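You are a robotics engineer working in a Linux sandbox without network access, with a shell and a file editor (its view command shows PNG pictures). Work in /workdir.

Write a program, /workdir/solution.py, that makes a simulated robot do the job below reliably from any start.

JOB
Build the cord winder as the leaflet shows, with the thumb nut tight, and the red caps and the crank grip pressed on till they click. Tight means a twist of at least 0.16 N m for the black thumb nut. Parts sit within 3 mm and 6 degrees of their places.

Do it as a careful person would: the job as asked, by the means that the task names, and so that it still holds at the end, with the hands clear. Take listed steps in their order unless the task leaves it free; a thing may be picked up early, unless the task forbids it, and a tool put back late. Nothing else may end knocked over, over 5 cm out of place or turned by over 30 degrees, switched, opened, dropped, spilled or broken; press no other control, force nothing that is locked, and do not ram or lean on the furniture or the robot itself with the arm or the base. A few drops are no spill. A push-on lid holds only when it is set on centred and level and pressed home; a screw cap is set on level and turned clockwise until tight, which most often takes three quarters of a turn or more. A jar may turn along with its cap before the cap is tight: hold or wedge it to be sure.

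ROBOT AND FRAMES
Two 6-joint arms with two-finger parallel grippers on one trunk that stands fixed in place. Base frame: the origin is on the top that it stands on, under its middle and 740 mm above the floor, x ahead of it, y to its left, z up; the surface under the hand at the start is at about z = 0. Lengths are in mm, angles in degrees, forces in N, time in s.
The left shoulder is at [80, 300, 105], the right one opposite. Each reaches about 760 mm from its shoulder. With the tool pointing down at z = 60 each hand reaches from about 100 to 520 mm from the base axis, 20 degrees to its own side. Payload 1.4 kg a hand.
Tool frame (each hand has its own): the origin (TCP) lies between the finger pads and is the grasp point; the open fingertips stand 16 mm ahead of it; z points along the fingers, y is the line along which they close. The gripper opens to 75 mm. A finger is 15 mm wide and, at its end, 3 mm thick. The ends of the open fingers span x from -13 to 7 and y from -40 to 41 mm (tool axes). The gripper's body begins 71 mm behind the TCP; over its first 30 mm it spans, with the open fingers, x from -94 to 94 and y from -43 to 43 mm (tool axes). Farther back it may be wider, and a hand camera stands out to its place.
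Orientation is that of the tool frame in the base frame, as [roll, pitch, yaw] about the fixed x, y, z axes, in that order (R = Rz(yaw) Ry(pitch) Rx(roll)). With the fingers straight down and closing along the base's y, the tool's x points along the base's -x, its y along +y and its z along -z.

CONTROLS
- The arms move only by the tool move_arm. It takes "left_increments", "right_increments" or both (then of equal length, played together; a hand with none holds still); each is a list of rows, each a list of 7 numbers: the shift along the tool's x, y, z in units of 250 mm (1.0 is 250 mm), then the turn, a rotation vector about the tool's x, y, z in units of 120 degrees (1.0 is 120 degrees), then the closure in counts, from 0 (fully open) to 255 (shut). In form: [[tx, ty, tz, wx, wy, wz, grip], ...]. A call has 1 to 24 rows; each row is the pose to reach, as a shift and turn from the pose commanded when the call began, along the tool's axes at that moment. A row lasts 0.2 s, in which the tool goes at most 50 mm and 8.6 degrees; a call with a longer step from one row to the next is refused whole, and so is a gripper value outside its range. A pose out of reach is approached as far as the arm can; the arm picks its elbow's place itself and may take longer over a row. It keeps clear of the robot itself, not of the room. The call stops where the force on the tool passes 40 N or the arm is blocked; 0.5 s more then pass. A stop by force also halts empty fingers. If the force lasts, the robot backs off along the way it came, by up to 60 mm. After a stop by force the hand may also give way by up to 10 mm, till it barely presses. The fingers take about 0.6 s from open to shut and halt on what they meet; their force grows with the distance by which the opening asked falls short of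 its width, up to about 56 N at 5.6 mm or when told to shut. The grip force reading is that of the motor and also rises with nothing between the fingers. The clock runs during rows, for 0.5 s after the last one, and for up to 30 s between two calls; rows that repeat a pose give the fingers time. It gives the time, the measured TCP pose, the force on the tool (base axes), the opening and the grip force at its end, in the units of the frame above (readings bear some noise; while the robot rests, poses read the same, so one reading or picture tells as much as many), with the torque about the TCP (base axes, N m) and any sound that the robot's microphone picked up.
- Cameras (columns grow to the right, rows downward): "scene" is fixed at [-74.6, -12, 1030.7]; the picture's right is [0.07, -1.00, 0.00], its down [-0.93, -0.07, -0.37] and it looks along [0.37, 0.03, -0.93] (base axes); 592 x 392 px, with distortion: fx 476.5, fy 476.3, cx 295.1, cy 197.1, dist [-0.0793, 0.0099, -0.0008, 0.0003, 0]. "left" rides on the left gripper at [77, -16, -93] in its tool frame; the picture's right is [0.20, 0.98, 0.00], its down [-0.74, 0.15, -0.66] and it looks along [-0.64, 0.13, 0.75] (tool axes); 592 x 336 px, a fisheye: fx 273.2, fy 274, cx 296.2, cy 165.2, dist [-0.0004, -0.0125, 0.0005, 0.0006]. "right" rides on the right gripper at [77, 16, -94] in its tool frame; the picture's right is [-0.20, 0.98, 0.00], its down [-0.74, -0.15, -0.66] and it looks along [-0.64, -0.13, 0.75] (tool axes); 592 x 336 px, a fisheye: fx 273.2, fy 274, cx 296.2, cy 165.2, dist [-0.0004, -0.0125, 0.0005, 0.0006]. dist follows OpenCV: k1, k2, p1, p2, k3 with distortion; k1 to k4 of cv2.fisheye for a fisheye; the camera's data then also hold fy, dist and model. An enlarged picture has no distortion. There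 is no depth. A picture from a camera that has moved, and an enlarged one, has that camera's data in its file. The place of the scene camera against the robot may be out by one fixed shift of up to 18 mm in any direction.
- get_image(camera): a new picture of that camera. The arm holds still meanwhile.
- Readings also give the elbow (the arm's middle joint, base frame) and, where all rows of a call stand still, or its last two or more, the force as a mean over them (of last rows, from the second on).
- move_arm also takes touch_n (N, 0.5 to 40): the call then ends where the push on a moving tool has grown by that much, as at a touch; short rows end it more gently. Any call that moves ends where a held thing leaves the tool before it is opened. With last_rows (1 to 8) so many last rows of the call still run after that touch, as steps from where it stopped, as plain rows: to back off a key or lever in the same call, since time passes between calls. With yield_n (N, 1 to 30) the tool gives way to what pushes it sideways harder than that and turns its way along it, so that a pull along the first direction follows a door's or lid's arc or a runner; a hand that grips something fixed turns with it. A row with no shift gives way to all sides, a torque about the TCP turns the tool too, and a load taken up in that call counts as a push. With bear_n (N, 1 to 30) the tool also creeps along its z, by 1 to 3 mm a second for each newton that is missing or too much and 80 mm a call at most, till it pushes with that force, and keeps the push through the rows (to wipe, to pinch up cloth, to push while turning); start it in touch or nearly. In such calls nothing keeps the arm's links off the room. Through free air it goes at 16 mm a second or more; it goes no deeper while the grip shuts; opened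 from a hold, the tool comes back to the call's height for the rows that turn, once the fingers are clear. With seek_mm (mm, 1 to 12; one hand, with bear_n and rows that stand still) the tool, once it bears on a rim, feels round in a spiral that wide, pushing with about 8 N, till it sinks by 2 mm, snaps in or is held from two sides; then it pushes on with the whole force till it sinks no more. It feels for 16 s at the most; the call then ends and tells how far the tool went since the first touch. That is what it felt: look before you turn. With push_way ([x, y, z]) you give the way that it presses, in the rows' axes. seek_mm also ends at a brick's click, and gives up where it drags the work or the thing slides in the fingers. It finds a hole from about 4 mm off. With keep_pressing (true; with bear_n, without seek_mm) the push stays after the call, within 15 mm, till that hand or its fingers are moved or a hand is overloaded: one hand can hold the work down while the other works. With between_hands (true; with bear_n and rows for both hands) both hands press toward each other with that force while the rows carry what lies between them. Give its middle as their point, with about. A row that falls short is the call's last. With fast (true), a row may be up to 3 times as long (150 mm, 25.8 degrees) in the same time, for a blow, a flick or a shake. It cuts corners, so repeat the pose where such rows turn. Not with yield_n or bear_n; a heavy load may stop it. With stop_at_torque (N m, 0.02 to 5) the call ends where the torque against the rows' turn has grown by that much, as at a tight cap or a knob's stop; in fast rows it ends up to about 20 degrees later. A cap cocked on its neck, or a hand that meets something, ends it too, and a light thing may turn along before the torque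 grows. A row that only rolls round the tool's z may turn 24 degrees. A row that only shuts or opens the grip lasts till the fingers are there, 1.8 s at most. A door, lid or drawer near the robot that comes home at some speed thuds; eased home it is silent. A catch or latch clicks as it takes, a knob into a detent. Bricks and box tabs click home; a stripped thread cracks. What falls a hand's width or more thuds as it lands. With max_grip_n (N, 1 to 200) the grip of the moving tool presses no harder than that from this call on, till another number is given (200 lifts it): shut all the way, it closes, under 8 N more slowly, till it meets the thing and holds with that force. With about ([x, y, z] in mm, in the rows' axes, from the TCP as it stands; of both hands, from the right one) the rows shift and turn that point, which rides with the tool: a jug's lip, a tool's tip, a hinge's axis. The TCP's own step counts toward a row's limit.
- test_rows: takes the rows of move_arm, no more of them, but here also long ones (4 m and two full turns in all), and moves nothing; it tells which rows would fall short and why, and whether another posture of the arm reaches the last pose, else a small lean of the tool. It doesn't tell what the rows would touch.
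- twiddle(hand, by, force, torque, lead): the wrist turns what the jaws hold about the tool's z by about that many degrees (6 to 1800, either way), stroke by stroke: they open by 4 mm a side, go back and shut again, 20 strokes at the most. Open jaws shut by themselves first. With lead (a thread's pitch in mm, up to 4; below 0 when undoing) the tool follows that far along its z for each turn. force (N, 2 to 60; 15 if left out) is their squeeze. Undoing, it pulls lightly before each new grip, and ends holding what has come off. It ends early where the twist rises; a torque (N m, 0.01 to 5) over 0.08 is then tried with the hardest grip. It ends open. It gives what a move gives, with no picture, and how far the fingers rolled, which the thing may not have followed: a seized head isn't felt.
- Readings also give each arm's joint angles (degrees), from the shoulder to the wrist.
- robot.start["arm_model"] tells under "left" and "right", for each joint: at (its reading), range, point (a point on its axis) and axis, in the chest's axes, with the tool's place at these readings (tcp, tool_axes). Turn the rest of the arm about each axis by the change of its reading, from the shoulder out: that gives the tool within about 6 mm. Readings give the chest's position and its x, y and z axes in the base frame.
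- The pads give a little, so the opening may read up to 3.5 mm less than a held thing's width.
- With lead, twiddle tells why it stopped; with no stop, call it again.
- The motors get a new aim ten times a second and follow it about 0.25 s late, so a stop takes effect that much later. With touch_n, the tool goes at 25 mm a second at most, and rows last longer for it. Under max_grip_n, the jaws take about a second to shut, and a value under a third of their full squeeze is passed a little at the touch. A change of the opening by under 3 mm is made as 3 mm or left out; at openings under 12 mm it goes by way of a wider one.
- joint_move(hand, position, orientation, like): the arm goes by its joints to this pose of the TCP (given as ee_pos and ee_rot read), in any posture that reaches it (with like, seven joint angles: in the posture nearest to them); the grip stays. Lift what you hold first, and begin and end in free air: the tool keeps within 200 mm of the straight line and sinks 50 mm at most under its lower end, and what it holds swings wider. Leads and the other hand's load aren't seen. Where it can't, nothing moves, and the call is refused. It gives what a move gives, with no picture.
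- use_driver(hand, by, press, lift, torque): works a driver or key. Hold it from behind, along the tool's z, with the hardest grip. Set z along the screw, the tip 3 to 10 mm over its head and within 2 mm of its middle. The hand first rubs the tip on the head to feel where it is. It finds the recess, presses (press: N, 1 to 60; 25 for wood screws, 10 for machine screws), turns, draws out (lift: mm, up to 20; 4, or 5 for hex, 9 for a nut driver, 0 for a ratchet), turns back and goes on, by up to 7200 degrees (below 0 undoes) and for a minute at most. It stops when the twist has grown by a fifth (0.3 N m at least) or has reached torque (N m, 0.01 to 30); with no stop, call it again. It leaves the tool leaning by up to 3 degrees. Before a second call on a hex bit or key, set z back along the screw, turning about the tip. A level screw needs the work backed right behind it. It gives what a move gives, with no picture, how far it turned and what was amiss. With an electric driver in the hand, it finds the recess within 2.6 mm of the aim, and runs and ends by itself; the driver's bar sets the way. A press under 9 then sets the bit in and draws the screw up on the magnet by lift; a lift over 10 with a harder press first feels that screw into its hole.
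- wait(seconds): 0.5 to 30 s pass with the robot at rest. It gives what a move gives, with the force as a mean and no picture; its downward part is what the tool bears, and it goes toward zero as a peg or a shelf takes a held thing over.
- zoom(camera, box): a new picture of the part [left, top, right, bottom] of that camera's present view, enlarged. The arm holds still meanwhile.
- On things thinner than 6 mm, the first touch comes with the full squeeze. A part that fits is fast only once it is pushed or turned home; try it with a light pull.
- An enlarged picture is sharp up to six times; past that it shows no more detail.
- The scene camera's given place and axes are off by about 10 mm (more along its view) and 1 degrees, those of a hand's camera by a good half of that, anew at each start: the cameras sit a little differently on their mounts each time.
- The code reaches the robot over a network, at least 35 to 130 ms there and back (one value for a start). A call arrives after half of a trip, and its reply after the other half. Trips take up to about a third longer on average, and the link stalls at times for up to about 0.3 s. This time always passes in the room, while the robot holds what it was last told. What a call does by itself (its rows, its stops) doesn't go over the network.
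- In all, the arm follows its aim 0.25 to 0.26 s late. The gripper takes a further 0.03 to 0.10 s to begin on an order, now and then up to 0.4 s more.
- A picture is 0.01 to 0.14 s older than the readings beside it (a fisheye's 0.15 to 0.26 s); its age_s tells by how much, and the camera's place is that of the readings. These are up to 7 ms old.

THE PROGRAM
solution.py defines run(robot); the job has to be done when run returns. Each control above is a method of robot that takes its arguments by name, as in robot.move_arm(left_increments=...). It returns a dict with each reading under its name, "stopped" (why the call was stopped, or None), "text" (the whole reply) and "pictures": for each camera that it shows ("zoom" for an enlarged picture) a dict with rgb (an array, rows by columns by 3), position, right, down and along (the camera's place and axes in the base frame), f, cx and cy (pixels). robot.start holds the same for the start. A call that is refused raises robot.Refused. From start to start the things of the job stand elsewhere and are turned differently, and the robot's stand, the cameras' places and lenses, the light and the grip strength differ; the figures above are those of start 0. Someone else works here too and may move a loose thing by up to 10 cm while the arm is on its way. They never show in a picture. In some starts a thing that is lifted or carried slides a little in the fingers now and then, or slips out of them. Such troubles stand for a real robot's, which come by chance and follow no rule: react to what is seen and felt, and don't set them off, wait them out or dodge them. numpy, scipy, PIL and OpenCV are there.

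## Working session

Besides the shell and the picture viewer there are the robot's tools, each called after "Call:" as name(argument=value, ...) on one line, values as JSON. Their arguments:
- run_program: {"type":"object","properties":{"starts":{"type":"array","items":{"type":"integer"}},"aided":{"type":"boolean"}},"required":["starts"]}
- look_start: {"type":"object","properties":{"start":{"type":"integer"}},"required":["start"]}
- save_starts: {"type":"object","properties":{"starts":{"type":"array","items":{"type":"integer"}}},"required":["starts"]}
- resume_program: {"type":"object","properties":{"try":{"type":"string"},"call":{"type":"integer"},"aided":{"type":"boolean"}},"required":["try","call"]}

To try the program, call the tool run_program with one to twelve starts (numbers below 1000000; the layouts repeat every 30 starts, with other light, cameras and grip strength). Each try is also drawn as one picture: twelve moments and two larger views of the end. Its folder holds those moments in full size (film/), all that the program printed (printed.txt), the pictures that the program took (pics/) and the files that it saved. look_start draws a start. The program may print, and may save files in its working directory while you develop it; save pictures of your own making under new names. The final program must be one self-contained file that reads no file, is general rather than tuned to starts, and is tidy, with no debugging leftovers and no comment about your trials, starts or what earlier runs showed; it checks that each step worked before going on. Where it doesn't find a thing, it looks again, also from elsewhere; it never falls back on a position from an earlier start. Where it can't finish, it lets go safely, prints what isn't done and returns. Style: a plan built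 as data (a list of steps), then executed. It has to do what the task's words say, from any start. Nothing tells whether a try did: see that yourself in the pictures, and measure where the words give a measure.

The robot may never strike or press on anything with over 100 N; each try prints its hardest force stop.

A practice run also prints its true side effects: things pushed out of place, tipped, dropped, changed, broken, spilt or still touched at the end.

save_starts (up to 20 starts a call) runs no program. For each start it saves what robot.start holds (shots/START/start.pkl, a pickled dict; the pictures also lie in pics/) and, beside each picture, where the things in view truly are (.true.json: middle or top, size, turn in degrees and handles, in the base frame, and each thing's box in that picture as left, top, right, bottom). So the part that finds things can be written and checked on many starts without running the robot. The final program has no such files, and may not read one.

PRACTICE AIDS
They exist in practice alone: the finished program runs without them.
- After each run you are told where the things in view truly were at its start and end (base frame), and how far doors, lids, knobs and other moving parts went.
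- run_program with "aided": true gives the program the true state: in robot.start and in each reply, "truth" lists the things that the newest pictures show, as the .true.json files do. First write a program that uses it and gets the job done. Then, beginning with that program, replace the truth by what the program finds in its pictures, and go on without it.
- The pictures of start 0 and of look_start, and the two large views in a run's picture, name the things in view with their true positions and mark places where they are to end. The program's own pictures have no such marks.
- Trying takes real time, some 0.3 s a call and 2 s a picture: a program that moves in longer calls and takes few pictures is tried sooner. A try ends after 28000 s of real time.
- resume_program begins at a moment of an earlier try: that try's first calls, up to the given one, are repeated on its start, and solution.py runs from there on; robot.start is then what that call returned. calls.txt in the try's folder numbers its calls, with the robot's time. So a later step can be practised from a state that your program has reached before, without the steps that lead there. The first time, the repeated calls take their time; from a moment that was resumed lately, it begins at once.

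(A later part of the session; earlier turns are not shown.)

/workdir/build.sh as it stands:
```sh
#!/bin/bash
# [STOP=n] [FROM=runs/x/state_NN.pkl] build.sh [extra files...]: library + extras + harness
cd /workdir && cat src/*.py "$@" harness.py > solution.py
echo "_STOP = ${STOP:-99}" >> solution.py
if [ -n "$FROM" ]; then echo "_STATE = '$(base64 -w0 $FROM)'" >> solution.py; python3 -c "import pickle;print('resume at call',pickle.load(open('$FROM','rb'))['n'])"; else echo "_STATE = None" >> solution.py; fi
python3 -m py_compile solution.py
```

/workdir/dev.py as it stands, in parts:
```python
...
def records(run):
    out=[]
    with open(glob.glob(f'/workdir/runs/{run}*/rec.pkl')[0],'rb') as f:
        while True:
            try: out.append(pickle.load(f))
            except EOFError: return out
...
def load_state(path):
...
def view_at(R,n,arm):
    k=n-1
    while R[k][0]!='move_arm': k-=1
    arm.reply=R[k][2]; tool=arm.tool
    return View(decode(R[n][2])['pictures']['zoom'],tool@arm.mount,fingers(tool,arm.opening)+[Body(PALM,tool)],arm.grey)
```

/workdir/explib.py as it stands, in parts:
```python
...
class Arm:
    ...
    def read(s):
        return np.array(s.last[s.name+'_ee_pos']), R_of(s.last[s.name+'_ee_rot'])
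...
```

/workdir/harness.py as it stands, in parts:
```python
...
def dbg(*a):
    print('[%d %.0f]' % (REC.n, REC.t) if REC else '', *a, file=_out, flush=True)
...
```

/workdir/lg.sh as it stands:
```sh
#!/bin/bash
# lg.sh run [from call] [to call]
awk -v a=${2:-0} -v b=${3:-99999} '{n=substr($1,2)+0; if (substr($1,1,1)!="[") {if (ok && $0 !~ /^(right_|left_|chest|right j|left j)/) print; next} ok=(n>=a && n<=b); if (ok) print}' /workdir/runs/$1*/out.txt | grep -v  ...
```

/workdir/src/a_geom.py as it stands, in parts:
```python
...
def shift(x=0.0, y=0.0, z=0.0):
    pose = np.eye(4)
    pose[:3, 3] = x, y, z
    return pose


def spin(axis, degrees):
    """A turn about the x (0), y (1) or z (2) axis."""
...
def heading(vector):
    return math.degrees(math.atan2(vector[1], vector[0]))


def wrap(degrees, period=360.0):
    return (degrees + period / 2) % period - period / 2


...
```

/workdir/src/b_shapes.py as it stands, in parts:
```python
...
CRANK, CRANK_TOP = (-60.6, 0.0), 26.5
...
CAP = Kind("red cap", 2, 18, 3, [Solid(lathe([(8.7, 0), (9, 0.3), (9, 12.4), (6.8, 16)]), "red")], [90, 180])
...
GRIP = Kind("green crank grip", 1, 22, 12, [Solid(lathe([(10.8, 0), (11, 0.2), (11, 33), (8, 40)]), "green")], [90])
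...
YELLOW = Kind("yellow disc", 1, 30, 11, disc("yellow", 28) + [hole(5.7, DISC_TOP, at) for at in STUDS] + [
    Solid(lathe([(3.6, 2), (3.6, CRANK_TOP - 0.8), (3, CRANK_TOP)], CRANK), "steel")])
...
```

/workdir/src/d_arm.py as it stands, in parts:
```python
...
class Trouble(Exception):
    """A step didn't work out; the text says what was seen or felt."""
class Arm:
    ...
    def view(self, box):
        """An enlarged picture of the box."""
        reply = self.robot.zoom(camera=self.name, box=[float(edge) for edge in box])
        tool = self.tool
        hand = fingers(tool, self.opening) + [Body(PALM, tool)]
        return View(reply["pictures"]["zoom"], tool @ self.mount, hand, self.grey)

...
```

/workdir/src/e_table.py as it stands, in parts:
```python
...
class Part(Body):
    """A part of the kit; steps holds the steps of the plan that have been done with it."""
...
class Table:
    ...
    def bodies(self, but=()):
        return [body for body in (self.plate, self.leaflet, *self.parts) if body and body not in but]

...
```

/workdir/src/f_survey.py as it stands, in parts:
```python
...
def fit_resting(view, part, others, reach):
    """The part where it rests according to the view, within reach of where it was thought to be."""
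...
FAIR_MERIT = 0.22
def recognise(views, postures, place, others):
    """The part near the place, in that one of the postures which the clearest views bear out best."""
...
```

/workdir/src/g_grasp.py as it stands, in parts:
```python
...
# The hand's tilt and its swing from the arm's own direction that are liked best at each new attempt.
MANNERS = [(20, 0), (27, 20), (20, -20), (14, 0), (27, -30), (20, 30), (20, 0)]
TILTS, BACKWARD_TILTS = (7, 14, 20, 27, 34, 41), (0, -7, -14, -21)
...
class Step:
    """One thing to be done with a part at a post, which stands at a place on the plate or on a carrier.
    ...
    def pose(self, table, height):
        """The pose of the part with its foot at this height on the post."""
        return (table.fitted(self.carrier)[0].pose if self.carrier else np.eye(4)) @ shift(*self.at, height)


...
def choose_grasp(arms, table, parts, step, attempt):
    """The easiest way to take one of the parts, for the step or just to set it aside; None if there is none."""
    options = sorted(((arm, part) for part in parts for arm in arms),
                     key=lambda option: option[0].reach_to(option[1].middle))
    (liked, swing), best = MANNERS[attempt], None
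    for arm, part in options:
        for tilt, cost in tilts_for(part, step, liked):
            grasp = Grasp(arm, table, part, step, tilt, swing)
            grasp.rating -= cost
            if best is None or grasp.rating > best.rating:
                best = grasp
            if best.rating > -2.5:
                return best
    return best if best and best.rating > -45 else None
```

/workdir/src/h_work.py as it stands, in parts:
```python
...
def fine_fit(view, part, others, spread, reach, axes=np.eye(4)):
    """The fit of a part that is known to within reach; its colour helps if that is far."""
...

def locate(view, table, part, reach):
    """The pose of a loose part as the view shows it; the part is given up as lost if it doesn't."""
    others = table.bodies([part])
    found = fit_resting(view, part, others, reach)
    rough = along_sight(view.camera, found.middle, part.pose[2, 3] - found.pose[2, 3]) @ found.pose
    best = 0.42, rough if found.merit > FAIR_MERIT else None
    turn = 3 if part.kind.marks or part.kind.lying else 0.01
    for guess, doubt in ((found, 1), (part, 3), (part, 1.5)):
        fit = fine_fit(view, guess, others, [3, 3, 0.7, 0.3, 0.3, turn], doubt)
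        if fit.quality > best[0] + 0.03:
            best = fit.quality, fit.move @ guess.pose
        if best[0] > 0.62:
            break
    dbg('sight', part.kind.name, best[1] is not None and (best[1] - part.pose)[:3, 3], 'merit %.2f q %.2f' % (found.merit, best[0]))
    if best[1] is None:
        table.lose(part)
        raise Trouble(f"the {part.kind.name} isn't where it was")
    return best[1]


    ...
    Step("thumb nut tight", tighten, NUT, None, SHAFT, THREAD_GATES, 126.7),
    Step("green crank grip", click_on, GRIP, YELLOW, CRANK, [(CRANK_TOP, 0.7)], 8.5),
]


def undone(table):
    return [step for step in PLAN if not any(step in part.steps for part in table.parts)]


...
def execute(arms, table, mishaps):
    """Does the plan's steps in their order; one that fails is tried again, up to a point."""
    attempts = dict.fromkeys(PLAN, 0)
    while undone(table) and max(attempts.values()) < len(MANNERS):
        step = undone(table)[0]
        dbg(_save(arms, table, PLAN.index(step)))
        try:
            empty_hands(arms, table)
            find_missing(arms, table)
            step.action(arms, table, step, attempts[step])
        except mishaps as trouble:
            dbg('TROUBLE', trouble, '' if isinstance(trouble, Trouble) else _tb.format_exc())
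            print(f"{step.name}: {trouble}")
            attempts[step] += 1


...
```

View /workdir/tmp/a.png

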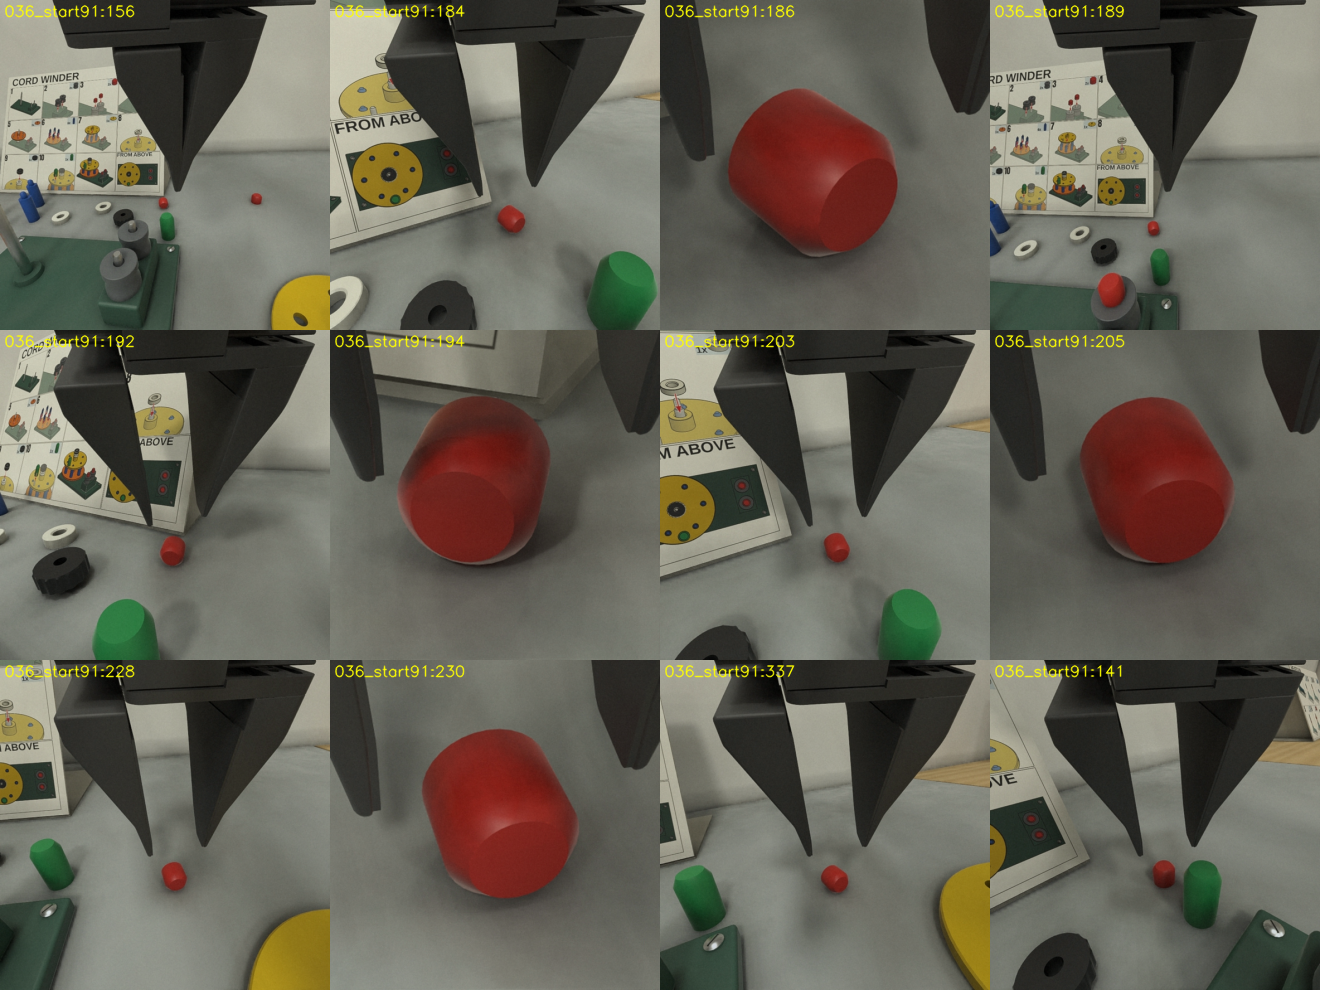

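```bash
cd /workdir && cat > t26.py <<'E'
exec(open('/workdir/dev.py').read())
R=records('036_start91'); arms,table=load_state('runs/036_start91/state_03.pkl'); arm=arms[1]
cases={184:(173.6,-87.8),186:(175,-95),192:(175,-89),194:(175,-88),203:(169.6,-110.4),205:(170,-114),228:(79,-205),230:(81,-207),337:(80,-204),141:(133,-117),143:(136,-119),159:(198,-265),161:(197,-265)}
others=[b for b in table.bodies() if getattr(b,'kind',None) is None or b.kind.upright is not CAP]
for n,at in cases.items():
    v=view_at(R,n,arm); t=time.time(); out=[]
    for posture in CAP.postures:
        ps=[fit_resting(v,Part(posture,shift(*at)@spin(2,yaw)),others,15) for yaw in range(0,360,20 if posture.lying else 360)]
        p=max(ps,key=lambda p:p.merit)
        f=fine_fit(v,p,others,[3,3,.7,.3,.3,3 if posture.lying else .01],1)
        out.append('%.2f q %.2f yaw %4.0f'%(p.merit,f.quality,heading(p.pose[:2,0])))
        if posture.lying: out.append('[opp %.2f]'%max(q.merit for q in ps if abs(wrap(heading(q.pose[:2,0])-heading(p.pose[:2,0])))>60))
    print(n,' | '.join(out),'%.1fs'%(time.time()-t))
E
python3 t26.py
cat runs/03[0]_*/out.txt runs/029_*/out.txt runs/027_*/out.txt | grep ' sight ' | sed -E 's/^\[[0-9 ]*\] sight ([a-z ]*) (\[.*\]|False) merit ([-0-9.]*) q ([0-9.]*)/\1,\3,\4/' | python3 -c "
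import sys,collections,numpy as np
D=collections.defaultdict(list)
for l in sys.stdin:
    a=l.strip().split(',')
    if len(a)==3: D[a[0]].append((float(a[1]),float(a[2])))
for k,v in D.items():
    v=np.array(v); print(k,len(v),'merit',np.percentile(v[:,0],[1,5,25,50]).round(2),'q',np.percentile(v[:,1],[1,5,25,50]).round(2))
"
```

```text
184 0.31 q 0.33 yaw   -0 | 0.78 q 0.88 yaw -163 | [opp 0.47] | 0.32 q 0.38 yaw   -0 1.0s
186 0.20 q 0.25 yaw   -0 | 0.79 q 0.81 yaw -166 | [opp 0.38] | 0.19 q 0.27 yaw    0 0.8s
192 0.45 q 0.48 yaw   -0 | 0.78 q 0.85 yaw -164 | [opp 0.52] | 0.41 q 0.40 yaw   -0 1.0s
194 0.30 q 0.27 yaw    0 | 0.74 q 0.78 yaw -164 | [opp 0.55] | 0.29 q 0.38 yaw    0 0.8s
203 0.41 q 0.54 yaw    0 | 0.80 q 0.88 yaw  170 | [opp 0.49] | 0.39 q 0.41 yaw   -0 1.0s
205 0.34 q 0.37 yaw    0 | 0.82 q 0.82 yaw  168 | [opp 0.49] | 0.30 q 0.34 yaw    0 0.7s
228 0.49 q 0.50 yaw   -0 | 0.79 q 0.88 yaw -169 | [opp 0.51] | 0.38 q 0.45 yaw   -0 1.0s
230 0.33 q 0.34 yaw   -0 | 0.83 q 0.72 yaw -172 | [opp 0.38] | 0.28 q 0.30 yaw   -0 0.8s
337 0.36 q 0.45 yaw    0 | 0.79 q 0.88 yaw -169 | [opp 0.52] | 0.31 q 0.41 yaw    0 1.0s
141 0.77 q 0.88 yaw    0 | 0.60 q 0.60 yaw  138 | [opp 0.60] | 0.44 q 0.49 yaw   -0 1.0s
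143 0.66 q 0.72 yaw   -0 | 0.50 q 0.54 yaw  138 | [opp 0.35] | 0.26 q 0.31 yaw    0 1.0s
159 0.78 q 0.88 yaw   -0 | 0.60 q 0.65 yaw -165 | [opp 0.51] | 0.51 q 0.52 yaw    0 1.0s
161 0.71 q 0.85 yaw    0 | 0.39 q 0.46 yaw -177 | [opp 0.38] | 0.35 q 0.28 yaw    0 0.8sTraceback (most recent call last):
  File "<string>", line 6, in <module>
    if len(a)==3: D[a[0]].append((float(a[1]),float(a[2])))
                                              ~~~~~^^^^^^
ValueError: could not convert string to float: '0.74 unmoved'
```

```bash
cd /workdir && cat runs/030_*/out.txt runs/029_*/out.txt | grep ' sight ' | sed -E 's/^\[[0-9 ]*\] sight ([a-z ]*) (\[.*\]|False) merit ([-0-9.]*) q ([0-9.]*).*/\1,\3,\4/' | python3 -c "
import sys,collections,numpy as np
D=collections.defaultdict(list)
for l in sys.stdin:
    a=l.strip().split(',')
    if len(a)==3: D[a[0]].append((float(a[1]),float(a[2])))
for k,v in D.items():
    v=np.array(v); print(k,len(v),'merit',np.percentile(v[:,0],[1,5,25,50]).round(2),'q',np.percentile(v[:,1],[1,5,25,50]).round(2))
"; ./lg.sh 036_start90 | grep -v 'held\|fixture\|miss\|reel q\|sight\|lowered\|pressed\|closed\|state\|PLUNGE\|RESTS\|turned' | tail -50
```

```text
grey roller 75 merit [0.22 0.33 0.41 0.49] q [0.63 0.65 0.7  0.75]
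green crank grip 69 merit [0.29 0.37 0.51 0.61] q [0.68 0.72 0.8  0.84]
red cap 108 merit [0.62 0.67 0.72 0.77] q [0.63 0.77 0.82 0.85]
white ring 99 merit [0.   0.06 0.25 0.32] q [0.47 0.57 0.62 0.69]
blue peg 334 merit [0.48 0.55 0.67 0.75] q [0.66 0.73 0.82 0.87]
orange disc 34 merit [0.32 0.33 0.45 0.66] q [0.67 0.69 0.75 0.78]
yellow disc 35 merit [0.26 0.75 0.79 0.81] q [0.54 0.81 0.85 0.86]
black thumb nut 60 merit [0.4  0.42 0.49 0.55] q [0.6  0.62 0.68 0.74]
[147 182] STEP red cap 2 right [ 156.33 -102.92] tilt 27 bearings 38 52 rating 0.0
[156 193]    slid? q 0.85
[171 212] HEARD snap
[175 216] SEATED red cap 2 q 0.77 +0.2
[175 216] STEP lower white ring right [125.98  34.47] tilt 20 bearings 35 47 rating 0.0
[197 246] SEATED lower white ring q 0.81 -0.5
[203 246] STEP orange disc left [-113.96  279.68] tilt 20 bearings -60 -55 rating -0.5
[230 286] SEATED orange disc q 0.89 +1.1
[231 286] STEP blue peg 1 left [  1.23 336.54] tilt 20 bearings -6 -8 rating -1.9
[253 315] SEATED blue peg 1 q 0.95 +0.2
[253 315] STEP blue peg 2 left [ 66.19 273.92] tilt 20 bearings -15 -64 rating -1.0
[276 348] SEATED blue peg 2 q 0.87 +0.3
[278 350] SEATED blue peg 1 q 0.78 -0.1
[278 350] STEP blue peg 3 left [ 76.87 208.88] tilt 20 bearings -25 -73 rating -0.4
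[289 364]    slid? q 0.90
[307 386] SEATED blue peg 3 q 0.91 -0.5
[309 388] SEATED blue peg 1 q 0.78 -0.2
[309 388] SEATED blue peg 2 q 0.86 -0.2
[309 388] STEP blue peg 4 left [138.01 302.72] tilt 20 bearings -8 -47 rating -0.1
[333 422] SEATED blue peg 4 q 0.83 -0.1
[335 425] SEATED blue peg 1 q 0.78 -0.2
[335 425] SEATED blue peg 2 q 0.84 -0.2
[335 425] SEATED blue peg 3 q 0.88 -0.2
[335 425] STEP blue peg 5 left [133.04 194.31] tilt 20 bearings -23 -25 rating -0.2
[356 450] SEATED blue peg 5 q 0.89 -0.4
[358 452] SEATED blue peg 1 q 0.76 -0.2
[358 452] SEATED blue peg 2 q 0.83 -0.2
[358 452] SEATED blue peg 3 q 0.86 -0.2
[358 452] SEATED blue peg 4 q 0.83 -0.2
[358 452] STEP blue peg 6 left [197.64 360.2 ] tilt 20 bearings -0 -33 rating -0.8
[387 492] SEATED blue peg 6 q 0.93 -0.3
[389 494] SEATED blue peg 1 q 0.77 -0.3
[389 494] SEATED blue peg 2 q 0.82 -0.3
[389 494] SEATED blue peg 3 q 0.86 -0.2
[389 494] SEATED blue peg 4 q 0.81 +0.3
[389 494] SEATED blue peg 5 q 0.78 +0.2
[391 494] STEP yellow disc right [ -58.32 -251.14] tilt 20 bearings -13 48 rating -1.2
[420 533] SEATED yellow disc q 0.90 -1.0
[420 533] STEP upper white ring left [168.12  99.01] tilt 20 bearings -32 -50 rating 0.0
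[431 552] SABOTAGE white ring [101.65  73.66 116.98]
[432 553] HEARD thud
[435 556] TRUTH []
[436 556] LOST white ring [ 98.82  75.35 137.41] 
[439 559] TROUBLE no hand can take the white ring 
[439 559] TROUBLE no hand can take the white ring 
[439 559] TROUBLE no hand can take the white ring 
[439 559] TROUBLE no hand can take the white ring 
[439 559] TROUBLE no hand can take the white ring 
[439 559] TROUBLE no hand can take the white ring 
[440 592] real time 587.2299749851227
```

```bash
cd /workdir && ./lg.sh 036_start91 332 420 | cut -c1-220 | tail -32; for s in 92 94 96 98; do echo == $s; ./lg.sh 036_start$s | grep  'SABOT\|TROUB\|LOST\|ASIDE\|put down\|DROPS\|TRUTH' | cut -c1-200; done
```

```text
[383 478] sight blue peg [-3.07 -0.29  2.73] merit 0.72 q 0.78
[385 480] sight white ring [-1.08  0.54  1.41] merit 0.31 q 0.90
[387 483] closed 28.4 [-0.53 -0.71  0.45]
[389 485] held q 0.83 change [-0.63 -0.84  0.69] [0.04 0.12 0.01] at [ 2.61  0.05 19.77] lean 0.8 w 28.4
[391 489] held q 0.84 change [ 0.03 -0.03  0.09] [-0.04  0.   -0.11] at [ 2.65  0.02 19.87] lean 0.3 w 28.4
[391 489] fixture q 0.71 n 361 [-1.96  0.7   0.96] [-0.13 -0.51  0.01]
[393 490] held q 0.91 change [-0.04  0.06 -0.16] [0.07 0.01 0.2 ] at [ 2.61  0.08 19.71] lean 0.4 w 28.4
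[393 490] fixture q 0.86 n 284 [ 0.29 -0.38  0.12] [-0.    0.4  -0.02]
[393 490] miss [-0.61  1.01] gap 5.0
[394 493] PLUNGE lower white ring 140.8 [-0.03  0.13 -6.79] F [0.3, -1.8, 1.7] 
[396 494] held q 0.88 change [ 0.02 -0.02  0.04] [0.   0.   0.02] at [ 2.64  0.05 19.75] lean 0.9 w 28.4
[396 494] fixture q 0.83 n 257 [-0.09  0.63 -0.08] [-0.11 -0.    0.08]
[396 494] miss [-1.02  0.51] gap 1.4
[397 496] PLUNGE lower white ring 126.7 [ 0.27 -1.   -2.55] F [0.0, -0.2, 1.5] BLOCKED
[398 498] PLUNGE lower white ring 126.7 [ 0.63 -0.85 -5.1 ] F [-1.1, 0.5, 0.9] BLOCKED
[399 500] PLUNGE lower white ring 126.7 [  0.81  -0.41 -13.15] F [-1.4, -0.3, 0.0] 
[400 503] lowered to seat+51.9: +51.6 [ 0.26 -1.03] F [3.2, -2.2, 1.1] w 28.4
[404 508] fixture q 0.81 n 285 [ 0.23 -0.73  0.06] [ 0.16  0.05 -0.01]
[404 508] SEATED lower white ring q 0.58 +0.2
[404 508] state 5 saved at call 404
[405 508] STEP orange disc left [-70.46 253.95] tilt 20 bearings -26 -55 rating -1.9
[408 513] sight orange disc [1.33 0.89 1.64] merit 0.70 q 0.75
[410 514] sight orange disc [ 0.26 -0.34  1.78] merit 0.69 q 0.77
[412 517] closed 29.4 [-0.71 -0.61 -1.11]
[414 519] held q 0.81 change [ 0.07 -0.87  0.16] [-0.05  0.36  0.11] at [ 5.53 -0.08 27.91] lean 1.6 w 29.4
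[416 523] held q 0.85 change [-0.   -0.05 -0.03] [-0.02  0.03 -0.03] at [ 5.53 -0.12 27.88] lean 1.3 w 29.4
[416 523] fixture q 0.90 n 76 [-1.95 -0.38  0.65] [-0.3  -0.22 -0.11]
[418 525] held q 0.80 change [-0.01  0.05 -0.05] [-0.03  0.01 -0.02] at [ 5.52 -0.08 27.83] lean 1.3 w 29.4
[418 525] fixture q 0.83 n 71 [0.2  0.46 0.01] [-0.05  0.01  0.05]
[418 525] miss [-1.26  0.59] gap -0.3
[419 527] PLUNGE orange disc 140.8 [-0.17  1.66 -4.52] F [0.2, -0.2, -1.0] BLOCKED
[420 529] PLUNGE orange disc 140.8 [ -0.25   1.4  -10.48] F [-2.2, 1.2, -3.1] 
== 92
[0 0] DROPS {None: 0, 0: 0.09539629946827216, 2: 0.6888795864328443, 3: 0.10723045731817629, 9: 0.5470929628032093, 14: 0.2104782847515307, 16: 0.8588574572520979}
[68 79] SABOTAGE grey roller [  47.52 -209.72   43.89]
[72 83] TRUTH [('grey roller', array([  -1., -217.,   17.]), 90)]
[72 83] TROUBLE the held thing left the tool (practice) 
[73 83] LOST grey roller [  44.37 -209.88   72.99] 
[86 97] TROUBLE <<run_path>.Fallen object at 0x7f0ec687cd70> is not in list Traceback (most recent call last):
== 94
[0 0] DROPS {None: 0, 1: 0.44162341978194647, 2: 0.5561361518186437, 3: 0.6086910423188183, 13: 0.72320786925249, 7: 0.1575944446985366, 9: 0.7872159475888265, 14: 0.41215818470050264, 16: 0.489297141
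[93 110] SABOTAGE grey roller [139.01 -64.1   86.6 ]
[97 114] TRUTH [('grey roller', array([112., -77.,  17.]), 90)]
[97 114] TROUBLE the held thing left the tool (practice) 
[98 114] LOST grey roller [135.74 -64.42 116.67] 
[101 117] ASIDE grey roller right [114.72 -72.16] tilt 27 rating -12.2
[111 135] TROUBLE the right arm was stopped: stopped in row 24 (right hand): the held thing left the tool; the commanded pose is now the measured one 
[112 135] LOST grey roller [ 107.54 -241.19  109.77] 
[145 177] SABOTAGE red cap [ 148.27 -138.95   94.68]
[149 182] TRUTH [('red cap', array([ 127., -171.,    9.]), 90)]
[149 182] TROUBLE the held thing left the tool (practice) 
[150 182] LOST red cap [ 144.6  -140.44  116.4 ] 
[163 196] TROUBLE <<run_path>.Fallen object at 0x7f94fdd90f50> is not in list Traceback (most recent call last):
== 96
[0 0] DROPS {None: 0, 0: 0.8057373545659774, 3: 0.473916906791074, 4: 0.6471246745167769, 6: 0.43261534819749453, 10: 0.7342773532119338, 16: 0.14890224167127913}
[68 84] SABOTAGE grey roller [  48.37 -107.11   95.71]
[72 88] TRUTH []
[72 88] TROUBLE the held thing left the tool (practice) 
[73 88] LOST grey roller [  43.78 -108.91  122.54] 
[143 180] TROUBLE the green crank grip isn't where it was 
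[156 195] TROUBLE <<run_path>.Fallen object at 0x7f7def503460> is not in list Traceback (most recent call last):
== 98
[0 0] DROPS {None: 0, 0: 0.617339028461643, 6: 0.49124363048167713, 16: 0.16861949905750084}
[68 80] SABOTAGE grey roller [  53.75 -188.31   81.69]
[72 84] TRUTH [('grey roller', array([  96., -249.,   17.]), 90)]
[72 84] TROUBLE the held thing left the tool (practice) 
[73 84] LOST grey roller [  51.57 -188.95  108.91] 
[85 98] TROUBLE <<run_path>.Fallen object at 0x7f9b288b4d70> is not in list Traceback (most recent call last):
```

```bash
cd /workdir && ./lg.sh 036_start91 332 362 | cut -c1-220 | head -32; ./lg.sh 036_start94 98 114 | cut -c1-220
```

```text
[332 410] put down red cap 0 [  79.64 -203.63    2.22] lean 0.4 bearing 6 tilt 14
[334 413] STEP red cap 2 right [  79.64 -203.63] tilt 27 bearings -14 2 rating -0.0
[337 415] sight red cap [ 3.56 -0.24 -0.22] merit 0.27 q 0.45
[337 415] sight green crank grip [1.81 2.64 2.43] merit 0.63 q 0.83
[339 417] sight red cap False merit 0.16 q 0.42
[339 417] TROUBLE the red cap isn't where it was 
[339 417] state 3 saved at call 339
[343 421] ASIDE red cap right [  76.19 -203.33] tilt 45 rating -1.1
[346 426] sight red cap [ 5.4  -2.6   0.78] merit 0.71 q 0.81
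[348 427] sight red cap [1.95 0.95 0.72] merit 0.42 q 0.51
[350 430] closed 16.5 [ 1.89 -0.46  0.58]
[352 431]    slid? q 0.58
[352 431] held q 0.58 change [ 5.27 -1.45 -6.81] [3.52 4.98 2.69] at [ 1.24 -0.21 10.98] lean 85.0 w 16.5
[355 439] put down red cap 0 [  80.37 -204.49    9.46] lean 1.4 bearing -64 tilt 26
[357 442] TROUBLE the red cap had to be moved to get a good hold of it 
[357 442] state 3 saved at call 357
[357 442] STEP red cap 2 right [  80.37 -204.49] tilt 20 bearings 6 32 rating 0.0
[360 446] sight red cap [ 9.28 -1.94 -0.19] merit 0.77 q 0.87
[360 446] sight green crank grip [1.06 3.24 2.28] merit 0.60 q 0.85
[362 448] sight red cap [-2.26 -0.5   1.73] merit 0.75 q 0.78
[98 114] LOST grey roller [135.74 -64.42 116.67] 
[101 117] ASIDE grey roller right [114.72 -72.16] tilt 27 rating -12.2
[104 122] sight grey roller [-0.26 -1.21  1.32] merit 0.14 q 0.72
[104 122] sight green crank grip [ 0.46 -1.05  1.81] merit 0.72 q 0.89
[106 124] sight grey roller [-0.46  3.05  0.79] merit 0.18 q 0.72
[108 126] closed 33.1 [-0.24 -1.74 -0.41]
[110 128] held q 0.75 change [ 0.45 -0.21 -0.85] [0.85 0.01 1.32] at [15.12 -0.13  2.98] lean 90.5 w 33.1
[111 135] STOPPED stopped in row 24 (right hand): the held thing left the tool; the commanded pose is now the measured one 0.0  [ 107.54 -241.19  109.77] 
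[111 135] TROUBLE the right arm was stopped: stopped in row 24 (right hand): the held thing left the tool; the commanded pose is now the measured one 
[111 135] state 1 saved at call 111
[112 135] LOST grey roller [ 107.54 -241.19  109.77] 
```

```bash
cd /workdir && python3 - <<'E'
import re
p='src/h_work.py'; s=open(p).read()
s=s.replace('''    dbg('sight', part.kind.name, best[1] is not None and (best[1] - part.pose)[:3, 3], 'merit %.2f q %.2f' % (found.merit, best[0]))
    if best[1] is None:
''','''    dbg('sight', part.kind.name, best[1] is not None and (best[1] - part.pose)[:3, 3], 'merit %.2f q %.2f' % (found.merit, best[0]))
    if best[0] < 0.6:
        check_posture(view, table, part, max(found.merit, FAIR_MERIT))
    if best[1] is None:
''')
s=s.replace('''def locate(view, table, part, reach):''','''def check_posture(view, table, part, merit):
    """Makes sure that no other posture of a loose part has clearly more merit in the view."""
    postures = part.kind.upright.postures
    if len(postures) > 1:
        rival = recognise([view], postures, part.pose[:3, 3], table.bodies([part]))
        dbg('rival', postures.index(rival.kind), rival.pose[:3, 3], '%.0f %.2f' % (heading(rival.pose[:2, 0]), rival.merit))
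        if rival.merit > merit + 0.2:
            table.parts[table.parts.index(part)] = rival
            raise Trouble(f"the {part.kind.name} doesn't rest as it seemed to")


def locate(view, table, part, reach):''')
s=s.replace('max(attempts.values()) < len(MANNERS)','max(attempts.values()) < ATTEMPTS')
s=s.replace('''def undone(table):''','''def undone(table):''')
s=s.replace('''    Step("green crank grip", click_on, GRIP, YELLOW, CRANK, [(CRANK_TOP, 0.7)], 8.5),
]
''','''    Step("green crank grip", click_on, GRIP, YELLOW, CRANK, [(CRANK_TOP, 0.7)], 8.5),
]
ATTEMPTS = 10
''')
open(p,'w').write(s)
p='src/g_grasp.py'; s=open(p).read()
s=s.replace('(27, -30), (20, 30), (20, 0)]','(27, -30), (20, 30)]')
s=s.replace('MANNERS[attempt], None','MANNERS[attempt % len(MANNERS)], None')
open(p,'w').write(s)
E
./build.sh x7.py && echo ok
```

```text
ok
```

Call:
run_program(starts=[91,92,94,96,98,99], aided=true)

```text
start 91: the program ran to its end; ended at 2351 s after 647 calls; force stops 0; side effects: none; picture: runs/037_start91/film.png
truly, at the start (base frame, mm): orange disc middle [265.0, 194.0, 16.0], turned -121.0 degrees; yellow disc middle [295.0, -356.0, 14.0], turned -118.0 degrees; white ring middle [453.0, 38.0, 5.0], turned -93.0 degrees; white ring middle [487.0, -32.0, 5.0], turned -94.0 degrees; blue peg middle [434.0, 299.0, 31.0], turned -120.0 degrees; blue peg middle [445.0, 181.0, 31.0], turned -87.0 degrees; blue peg middle [451.0, 97.0, 31.0], turned -126.0 degrees; blue peg middle [408.0, 223.0, 31.0], turned -111.0 degrees; blue peg middle [402.0, 137.0, 31.0], turned -61.0 degrees; blue peg middle [498.0, 124.0, 31.0], turned -111.0 degrees; grey roller middle [466.0, -229.0, 15.0], turned -112.0 degrees; grey roller middle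 [466.0, -291.0, 15.0], turned -100.0 degrees; black thumb nut middle [452.0, -87.0, 9.0], turned -75.0 degrees; green crank grip middle [426.0, -172.0, 20.0], turned -86.0 degrees; red cap middle [466.0, -176.0, 8.0], turned -117.0 degrees; red cap middle [525.0, -324.0, 8.0], turned -124.0 degrees
truly, at the end (base frame, mm): orange disc middle [265.0, 194.0, 16.0], turned -121.0 degrees; yellow disc middle [295.0, -356.0, 14.0], turned -118.0 degrees; white ring middle [453.0, 38.0, 5.0], turned -93.0 degrees; white ring middle [487.0, -32.0, 5.0], turned -94.0 degrees; blue peg middle [434.0, 299.0, 31.0], turned -120.0 degrees; blue peg middle [445.0, 181.0, 31.0], turned -87.0 degrees; blue peg middle [451.0, 97.0, 31.0], turned -126.0 degrees; blue peg middle [408.0, 223.0, 31.0], turned -111.0 degrees; blue peg middle [402.0, 137.0, 31.0], turned -61.0 degrees; blue peg middle [498.0, 124.0, 31.0], turned -111.0 degrees; grey roller middle [360.0, -631.0, 17.0], turned -100.0 degrees; grey roller middle [354.0, -145.0, 61.0], turned -75.0 degrees; black thumb nut middle [452.0, -87.0, 9.0], turned -75.0 degrees; green crank grip middle [426.0, -172.0, 20.0], turned -86.0 degrees; red cap middle [466.0, -176.0, 8.0], turned -117.0 degrees; red cap middle [525.0, -324.0, 8.0], turned -124.0 degrees
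grey roller 2: the held thing left the tool (practice)
grey roller 2: no grey roller is to be found
grey roller 2: no grey roller is to be found
grey roller 2: no grey roller is to be found
grey roller 2: no grey roller is to be found
grey roller 2: no grey roller is to be found
grey roller 2: no grey roller is to be found
grey roller 2: no grey roller is to be found
grey roller 2: no grey roller is to be found
grey roller 2: no grey roller is to be found
Not done: grey roller 2, red cap 1, red cap 2, lower white ring, orange disc, blue peg 1, blue peg 2, blue peg 3, blue peg 4, blue peg 5, blue peg 6, yellow disc, upper white ring, thumb nut on the shaft, thumb nut tight, green crank grip

start 92: the program ran to its end; ended at 1096 s after 760 calls; force stops 0; side effects: none; picture: runs/037_start92/film.png
truly, at the start (base frame, mm): orange disc middle [251.0, 225.0, 16.0], turned -124.0 degrees; yellow disc middle [229.0, -284.0, 14.0], turned -117.0 degrees; white ring middle [498.0, 31.0, 5.0], turned -93.0 degrees; white ring middle [443.0, 12.0, 5.0], turned -56.0 degrees; blue peg middle [388.0, 246.0, 31.0], turned -112.0 degrees; blue peg middle [402.0, 109.0, 31.0], turned -86.0 degrees; blue peg middle [518.0, 84.0, 31.0], turned -78.0 degrees; blue peg middle [455.0, 307.0, 31.0], turned -102.0 degrees; blue peg middle [466.0, 238.0, 31.0], turned -52.0 degrees; blue peg middle [404.0, 160.0, 31.0], turned -93.0 degrees; grey roller middle [382.0, -270.0, 15.0], turned -54.0 degrees; grey roller middle [400.0, -378.0, 15.0], turned -78.0 degrees; black thumb nut middle [438.0, -112.0, 9.0], turned -90.0 degrees; green crank grip middle [522.0, -39.0, 20.0], turned -66.0 degrees; red cap middle [579.0, -236.0, 8.0], turned -103.0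 degrees; red cap middle [457.0, -293.0, 8.0], turned -78.0 degrees
truly, at the end (base frame, mm): orange disc middle [333.0, -5.0, 46.0], turned -147.0 degrees; yellow disc middle [333.0, -5.0, 102.0], turned -27.0 degrees; white ring middle [333.0, -5.0, 121.0], turned -99.0 degrees; white ring middle [333.0, -5.0, 25.0], turned -67.0 degrees; blue peg middle [380.0, -28.0, 69.0], turned -106.0 degrees; blue peg middle [377.0, 24.0, 69.0], turned -126.0 degrees; blue peg middle [330.0, 48.0, 69.0], turned -64.0 degrees; blue peg middle [287.0, 19.0, 69.0], turned -7.0 degrees; blue peg middle [290.0, -33.0, 69.0], turned -98.0 degrees; blue peg middle [336.0, -56.0, 69.0], turned -130.0 degrees; grey roller middle [312.0, -145.0, 61.0], turned 8.0 degrees; grey roller middle [354.0, -145.0, 61.0], turned -46.0 degrees; black thumb nut middle [333.0, -5.0, 136.0], turned -72.0 degrees; green crank grip middle [306.0, -58.0, 116.0], turned -98.0 degrees; red cap middle [354.0, -145.0, 85.0], turned -129.0 degrees; red cap middle [312.0, -145.0, 85.0], turned -37.0 degrees
grey roller 1: the held thing left the tool (practice)
grey roller 2: the grey roller had to be moved to get a good hold of it
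grey roller 2: the grey roller had to be moved to get a good hold of it
red cap 1: the held thing left the tool (practice)
red cap 1: the red cap doesn't rest as it seemed to
red cap 2: the held thing left the tool (practice)
blue peg 4: the held thing left the tool (practice)
blue peg 6: the blue peg had to be moved to get a good hold of it
blue peg 6: the blue peg had to be moved to get a good hold of it
thumb nut on the shaft: the held thing left the tool (practice)
green crank grip: the held thing left the tool (practice)
The cord winder is built.

start 94: the program ran to its end; ended at 111 s after 96 calls; force stops 0; side effects: none; picture: runs/037_start94/film.png
truly, at the start (base frame, mm): orange disc middle [197.0, 175.0, 16.0], turned -97.0 degrees; yellow disc middle [294.0, -293.0, 14.0], turned -108.0 degrees; white ring middle [449.0, 38.0, 5.0], turned -81.0 degrees; white ring middle [488.0, -32.0, 5.0], turned -126.0 degrees; blue peg middle [365.0, 146.0, 31.0], turned -65.0 degrees; blue peg middle [418.0, 227.0, 31.0], turned -90.0 degrees; blue peg middle [404.0, 117.0, 31.0], turned -87.0 degrees; blue peg middle [520.0, 272.0, 31.0], turned -85.0 degrees; blue peg middle [511.0, 232.0, 31.0], turned -124.0 degrees; blue peg middle [473.0, 156.0, 31.0], turned -58.0 degrees; grey roller middle [523.0, -128.0, 15.0], turned -54.0 degrees; grey roller middle [464.0, -265.0, 15.0], turned -77.0 degrees; black thumb nut middle [461.0, -102.0, 9.0], turned -66.0 degrees; green crank grip middle [466.0, -184.0, 20.0], turned -95.0 degrees; red cap middle [550.0, -269.0, 8.0], turned -96.0 degrees; red cap middle [555.0, -231.0, 8.0], turned -104.0 degrees
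truly, at the end (base frame, mm): orange disc middle [197.0, 175.0, 16.0], turned -97.0 degrees; yellow disc middle [294.0, -293.0, 14.0], turned -108.0 degrees; white ring middle [449.0, 38.0, 5.0], turned -81.0 degrees; white ring middle [488.0, -32.0, 5.0], turned -126.0 degrees; blue peg middle [365.0, 146.0, 31.0], turned -65.0 degrees; blue peg middle [418.0, 227.0, 31.0], turned -90.0 degrees; blue peg middle [404.0, 117.0, 31.0], turned -87.0 degrees; blue peg middle [520.0, 272.0, 31.0], turned -85.0 degrees; blue peg middle [511.0, 232.0, 31.0], turned -124.0 degrees; blue peg middle [473.0, 156.0, 31.0], turned -58.0 degrees; grey roller middle [445.0, -169.0, 16.0], turned 145.0 degrees; grey roller middle [354.0, -145.0, 61.0], turned -53.0 degrees; black thumb nut middle [462.0, -101.0, 9.0], turned -67.0 degrees; green crank grip middle [470.0, -186.0, 20.0], turned -96.0 degrees; red cap middle [550.0, -269.0, 8.0], turned -96.0 degrees; red cap middle [555.0, -231.0, 8.0], turned -104.0 degrees
grey roller 2: the held thing left the tool (practice)
grey roller 2: no hand can take the grey roller
grey roller 2: no hand can take the grey roller
grey roller 2: no hand can take the grey roller
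grey roller 2: no hand can take the grey roller
grey roller 2: no hand can take the grey roller
grey roller 2: no hand can take the grey roller
grey roller 2: no hand can take the grey roller
grey roller 2: no hand can take the grey roller
grey roller 2: no hand can take the grey roller
Not done: grey roller 2, red cap 1, red cap 2, lower white ring, orange disc, blue peg 1, blue peg 2, blue peg 3, blue peg 4, blue peg 5, blue peg 6, yellow disc, upper white ring, thumb nut on the shaft, thumb nut tight, green crank grip

start 96: the program ran to its end; ended at 1199 s after 820 calls; force stops 0; side effects: none; picture: runs/037_start96/film.png
truly, at the start (base frame, mm): orange disc middle [276.0, 236.0, 16.0], turned -72.0 degrees; yellow disc middle [312.0, -354.0, 14.0], turned -82.0 degrees; white ring middle [475.0, 44.0, 5.0], turned -81.0 degrees; white ring middle [492.0, -15.0, 5.0], turned -76.0 degrees; blue peg middle [436.0, 245.0, 31.0], turned -95.0 degrees; blue peg middle [412.0, 202.0, 31.0], turned -74.0 degrees; blue peg middle [374.0, 106.0, 31.0], turned -116.0 degrees; blue peg middle [402.0, 330.0, 31.0], turned -100.0 degrees; blue peg middle [469.0, 127.0, 31.0], turned -84.0 degrees; blue peg middle [514.0, 92.0, 31.0], turned -69.0 degrees; grey roller middle [443.0, -234.0, 15.0], turned -109.0 degrees; grey roller middle [573.0, -203.0, 15.0], turned -66.0 degrees; black thumb nut middle [466.0, -84.0, 9.0], turned -121.0 degrees; green crank grip middle [454.0, -176.0, 20.0], turned -117.0 degrees; red cap middle [443.0, -325.0, 8.0], turned -76.0 degrees; red cap middle [511.0, -226.0, 8.0], turned -68.0 degrees
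truly, at the end (base frame, mm): orange disc middle [333.0, -5.0, 46.0], turned -91.0 degrees; yellow disc middle [333.0, -5.0, 102.0], turned -32.0 degrees; white ring middle [333.0, -5.0, 25.0], turned -103.0 degrees; white ring middle [333.0, -5.0, 121.0], turned -83.0 degrees; blue peg middle [331.0, -57.0, 69.0], turned 159.0 degrees; blue peg middle [334.0, 47.0, 69.0], turned -28.0 degrees; blue peg middle [377.0, -32.0, 69.0], turned -111.0 degrees; blue peg middle [288.0, 23.0, 69.0], turned -128.0 degrees; blue peg middle [378.0, 20.0, 69.0], turned -134.0 degrees; blue peg middle [287.0, -30.0, 69.0], turned -100.0 degrees; grey roller middle [354.0, -145.0, 61.0], turned 3.0 degrees; grey roller middle [312.0, -145.0, 61.0], turned -83.0 degrees; black thumb nut middle [333.0, -5.0, 136.0], turned -111.0 degrees; green crank grip middle [397.0, -358.0, 11.0], turned 1.0 degrees; red cap middle [354.0, -145.0, 85.0], turned -43.0 degrees; red cap middle [312.0, -145.0, 85.0], turned 83.0 degrees
grey roller 1: the held thing left the tool (practice)
red cap 2: the green crank grip isn't where it was
red cap 2: the held thing left the tool (practice)
red cap 2: the red cap had to be moved to get a good hold of it
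red cap 2: the red cap had to be moved to get a good hold of it
lower white ring: the held thing left the tool (practice)
blue peg 1: the held thing left the tool (practice)
blue peg 5: the held thing left the tool (practice)
blue peg 5: the blue peg had to be moved to get a good hold of it
thumb nut on the shaft: the green crank grip doesn't rest as it seemed to
green crank grip: the held thing left the tool (practice)
green crank grip: the green crank grip had to be moved to get a good hold of it
green crank grip: the green crank grip isn't where it was
green crank grip: the green crank grip isn't where it was
green crank grip: the green crank grip isn't where it was
green crank grip: the green crank grip isn't where it was
green crank grip: the green crank grip has been moved
green crank grip: the green crank grip isn't where it was
green crank grip: the green crank grip isn't where it was
green crank grip: the green crank grip isn't where it was
Not done: green crank grip

start 98: the program ran to its end; ended at 972 s after 686 calls; force stops 0; side effects: none; picture: runs/037_start98/film.png
truly, at the start (base frame, mm): orange disc middle [223.0, 208.0, 16.0], turned -108.0 degrees; yellow disc middle [239.0, -339.0, 14.0], turned -114.0 degrees; white ring middle [487.0, 38.0, 5.0], turned -104.0 degrees; white ring middle [432.0, 6.0, 5.0], turned -89.0 degrees; blue peg middle [362.0, 251.0, 31.0], turned -119.0 degrees; blue peg middle [431.0, 195.0, 31.0], turned -100.0 degrees; blue peg middle [450.0, 97.0, 31.0], turned -59.0 degrees; blue peg middle [434.0, 154.0, 31.0], turned -111.0 degrees; blue peg middle [490.0, 206.0, 31.0], turned -116.0 degrees; blue peg middle [517.0, 85.0, 31.0], turned -98.0 degrees; grey roller middle [464.0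, -233.0, 15.0], turned -115.0 degrees; grey roller middle [388.0, -335.0, 15.0], turned -88.0 degrees; black thumb nut middle [459.0, -85.0, 9.0], turned -113.0 degrees; green crank grip middle [496.0, -177.0, 20.0], turned -64.0 degrees; red cap middle [471.0, -305.0, 8.0], turned -83.0 degrees; red cap middle [520.0, -324.0, 8.0], turned -99.0 degrees
truly, at the end (base frame, mm): orange disc middle [333.0, -5.0, 46.0], turned -147.0 degrees; yellow disc middle [333.0, -5.0, 102.0], turned -27.0 degrees; white ring middle [333.0, -5.0, 121.0], turned -111.0 degrees; white ring middle [333.0, -5.0, 25.0], turned -98.0 degrees; blue peg middle [379.0, -29.0, 69.0], turned -114.0 degrees; blue peg middle [336.0, -57.0, 69.0], turned -145.0 degrees; blue peg middle [330.0, 46.0, 69.0], turned -46.0 degrees; blue peg middle [376.0, 23.0, 69.0], turned -151.0 degrees; blue peg middle [289.0, -34.0, 69.0], turned -149.0 degrees; blue peg middle [286.0, 18.0, 69.0], turned -163.0 degrees; grey roller middle [312.0, -145.0, 61.0], turned -113.0 degrees; grey roller middle [354.0, -145.0, 61.0], turned -95.0 degrees; black thumb nut middle [333.0, -5.0, 136.0], turned -135.0 degrees; green crank grip middle [383.0, -337.0, 11.0], turned -96.0 degrees; red cap middle [354.0, -145.0, 85.0], turned -53.0 degrees; red cap middle [312.0, -145.0, 85.0], turned -65.0 degrees
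grey roller 1: the held thing left the tool (practice)
grey roller 1: the grey roller isn't where it was
blue peg 1: the held thing left the tool (practice)
green crank grip: the held thing left the tool (practice)
green crank grip: the green crank grip had to be moved to get a good hold of it
green crank grip: the green crank grip has been moved
green crank grip: the green crank grip isn't where it was
green crank grip: the green crank grip has been moved
green crank grip: the green crank grip has been moved
green crank grip: the green crank grip has been moved
green crank grip: the green crank grip isn't where it was
green crank grip: the green crank grip has been moved
green crank grip: the green crank grip isn't where it was
Not done: green crank grip

start 99: the program ran to its end; ended at 118 s after 105 calls; force stops 0; side effects: none; picture: runs/037_start99/film.png
truly, at the start (base frame, mm): orange disc middle [261.0, 163.0, 16.0], turned -83.0 degrees; yellow disc middle [237.0, -284.0, 14.0], turned -96.0 degrees; white ring middle [462.0, 89.0, 5.0], turned -81.0 degrees; white ring middle [480.0, -39.0, 5.0], turned -106.0 degrees; blue peg middle [379.0, 230.0, 31.0], turned -68.0 degrees; blue peg middle [515.0, 86.0, 31.0], turned -108.0 degrees; blue peg middle [416.0, 147.0, 31.0], turned -57.0 degrees; blue peg middle [516.0, 297.0, 31.0], turned -86.0 degrees; blue peg middle [434.0, 229.0, 31.0], turned -123.0 degrees; blue peg middle [532.0, 149.0, 31.0], turned -71.0 degrees; grey roller middle [441.0, -237.0, 15.0], turned -95.0 degrees; grey roller middle [382.0, -246.0, 15.0], turned -101.0 degrees; black thumb nut middle [466.0, -96.0, 9.0], turned -69.0 degrees; green crank grip middle [530.0, -68.0, 20.0], turned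 -104.0 degrees; red cap middle [391.0, -320.0, 8.0], turned -84.0 degrees; red cap middle [509.0, -301.0, 8.0], turned -80.0 degrees
truly, at the end (base frame, mm): orange disc middle [261.0, 163.0, 16.0], turned -83.0 degrees; yellow disc middle [237.0, -284.0, 14.0], turned -96.0 degrees; white ring middle [462.0, 89.0, 5.0], turned -81.0 degrees; white ring middle [480.0, -39.0, 5.0], turned -106.0 degrees; blue peg middle [379.0, 230.0, 31.0], turned -68.0 degrees; blue peg middle [515.0, 86.0, 31.0], turned -108.0 degrees; blue peg middle [416.0, 147.0, 31.0], turned -57.0 degrees; blue peg middle [516.0, 297.0, 31.0], turned -86.0 degrees; blue peg middle [434.0, 229.0, 31.0], turned -123.0 degrees; blue peg middle [532.0, 149.0, 31.0], turned -71.0 degrees; grey roller middle [388.0, -211.0, 17.0], turned -85.0 degrees; grey roller middle [354.0, -145.0, 61.0], turned -83.0 degrees; black thumb nut middle [466.0, -96.0, 9.0], turned -69.0 degrees; green crank grip middle [530.0, -68.0, 20.0], turned -104.0 degrees; red cap middle [391.0, -320.0, 8.0], turned -84.0 degrees; red cap middle [509.0, -301.0, 8.0], turned -80.0 degrees
grey roller 1: the grey roller isn't where it was
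grey roller 2: the held thing left the tool (practice)
grey roller 2: no hand can take the grey roller
grey roller 2: no hand can take the grey roller
grey roller 2: no hand can take the grey roller
grey roller 2: no hand can take the grey roller
grey roller 2: no hand can take the grey roller
grey roller 2: no hand can take the grey roller
grey roller 2: no hand can take the grey roller
grey roller 2: no hand can take the grey roller
grey roller 2: no hand can take the grey roller
Not done: grey roller 2, red cap 1, red cap 2, lower white ring, orange disc, blue peg 1, blue peg 2, blue peg 3, blue peg 4, blue peg 5, blue peg 6, yellow disc, upper white ring, thumb nut on the shaft, thumb nut tight, green crank grip
```

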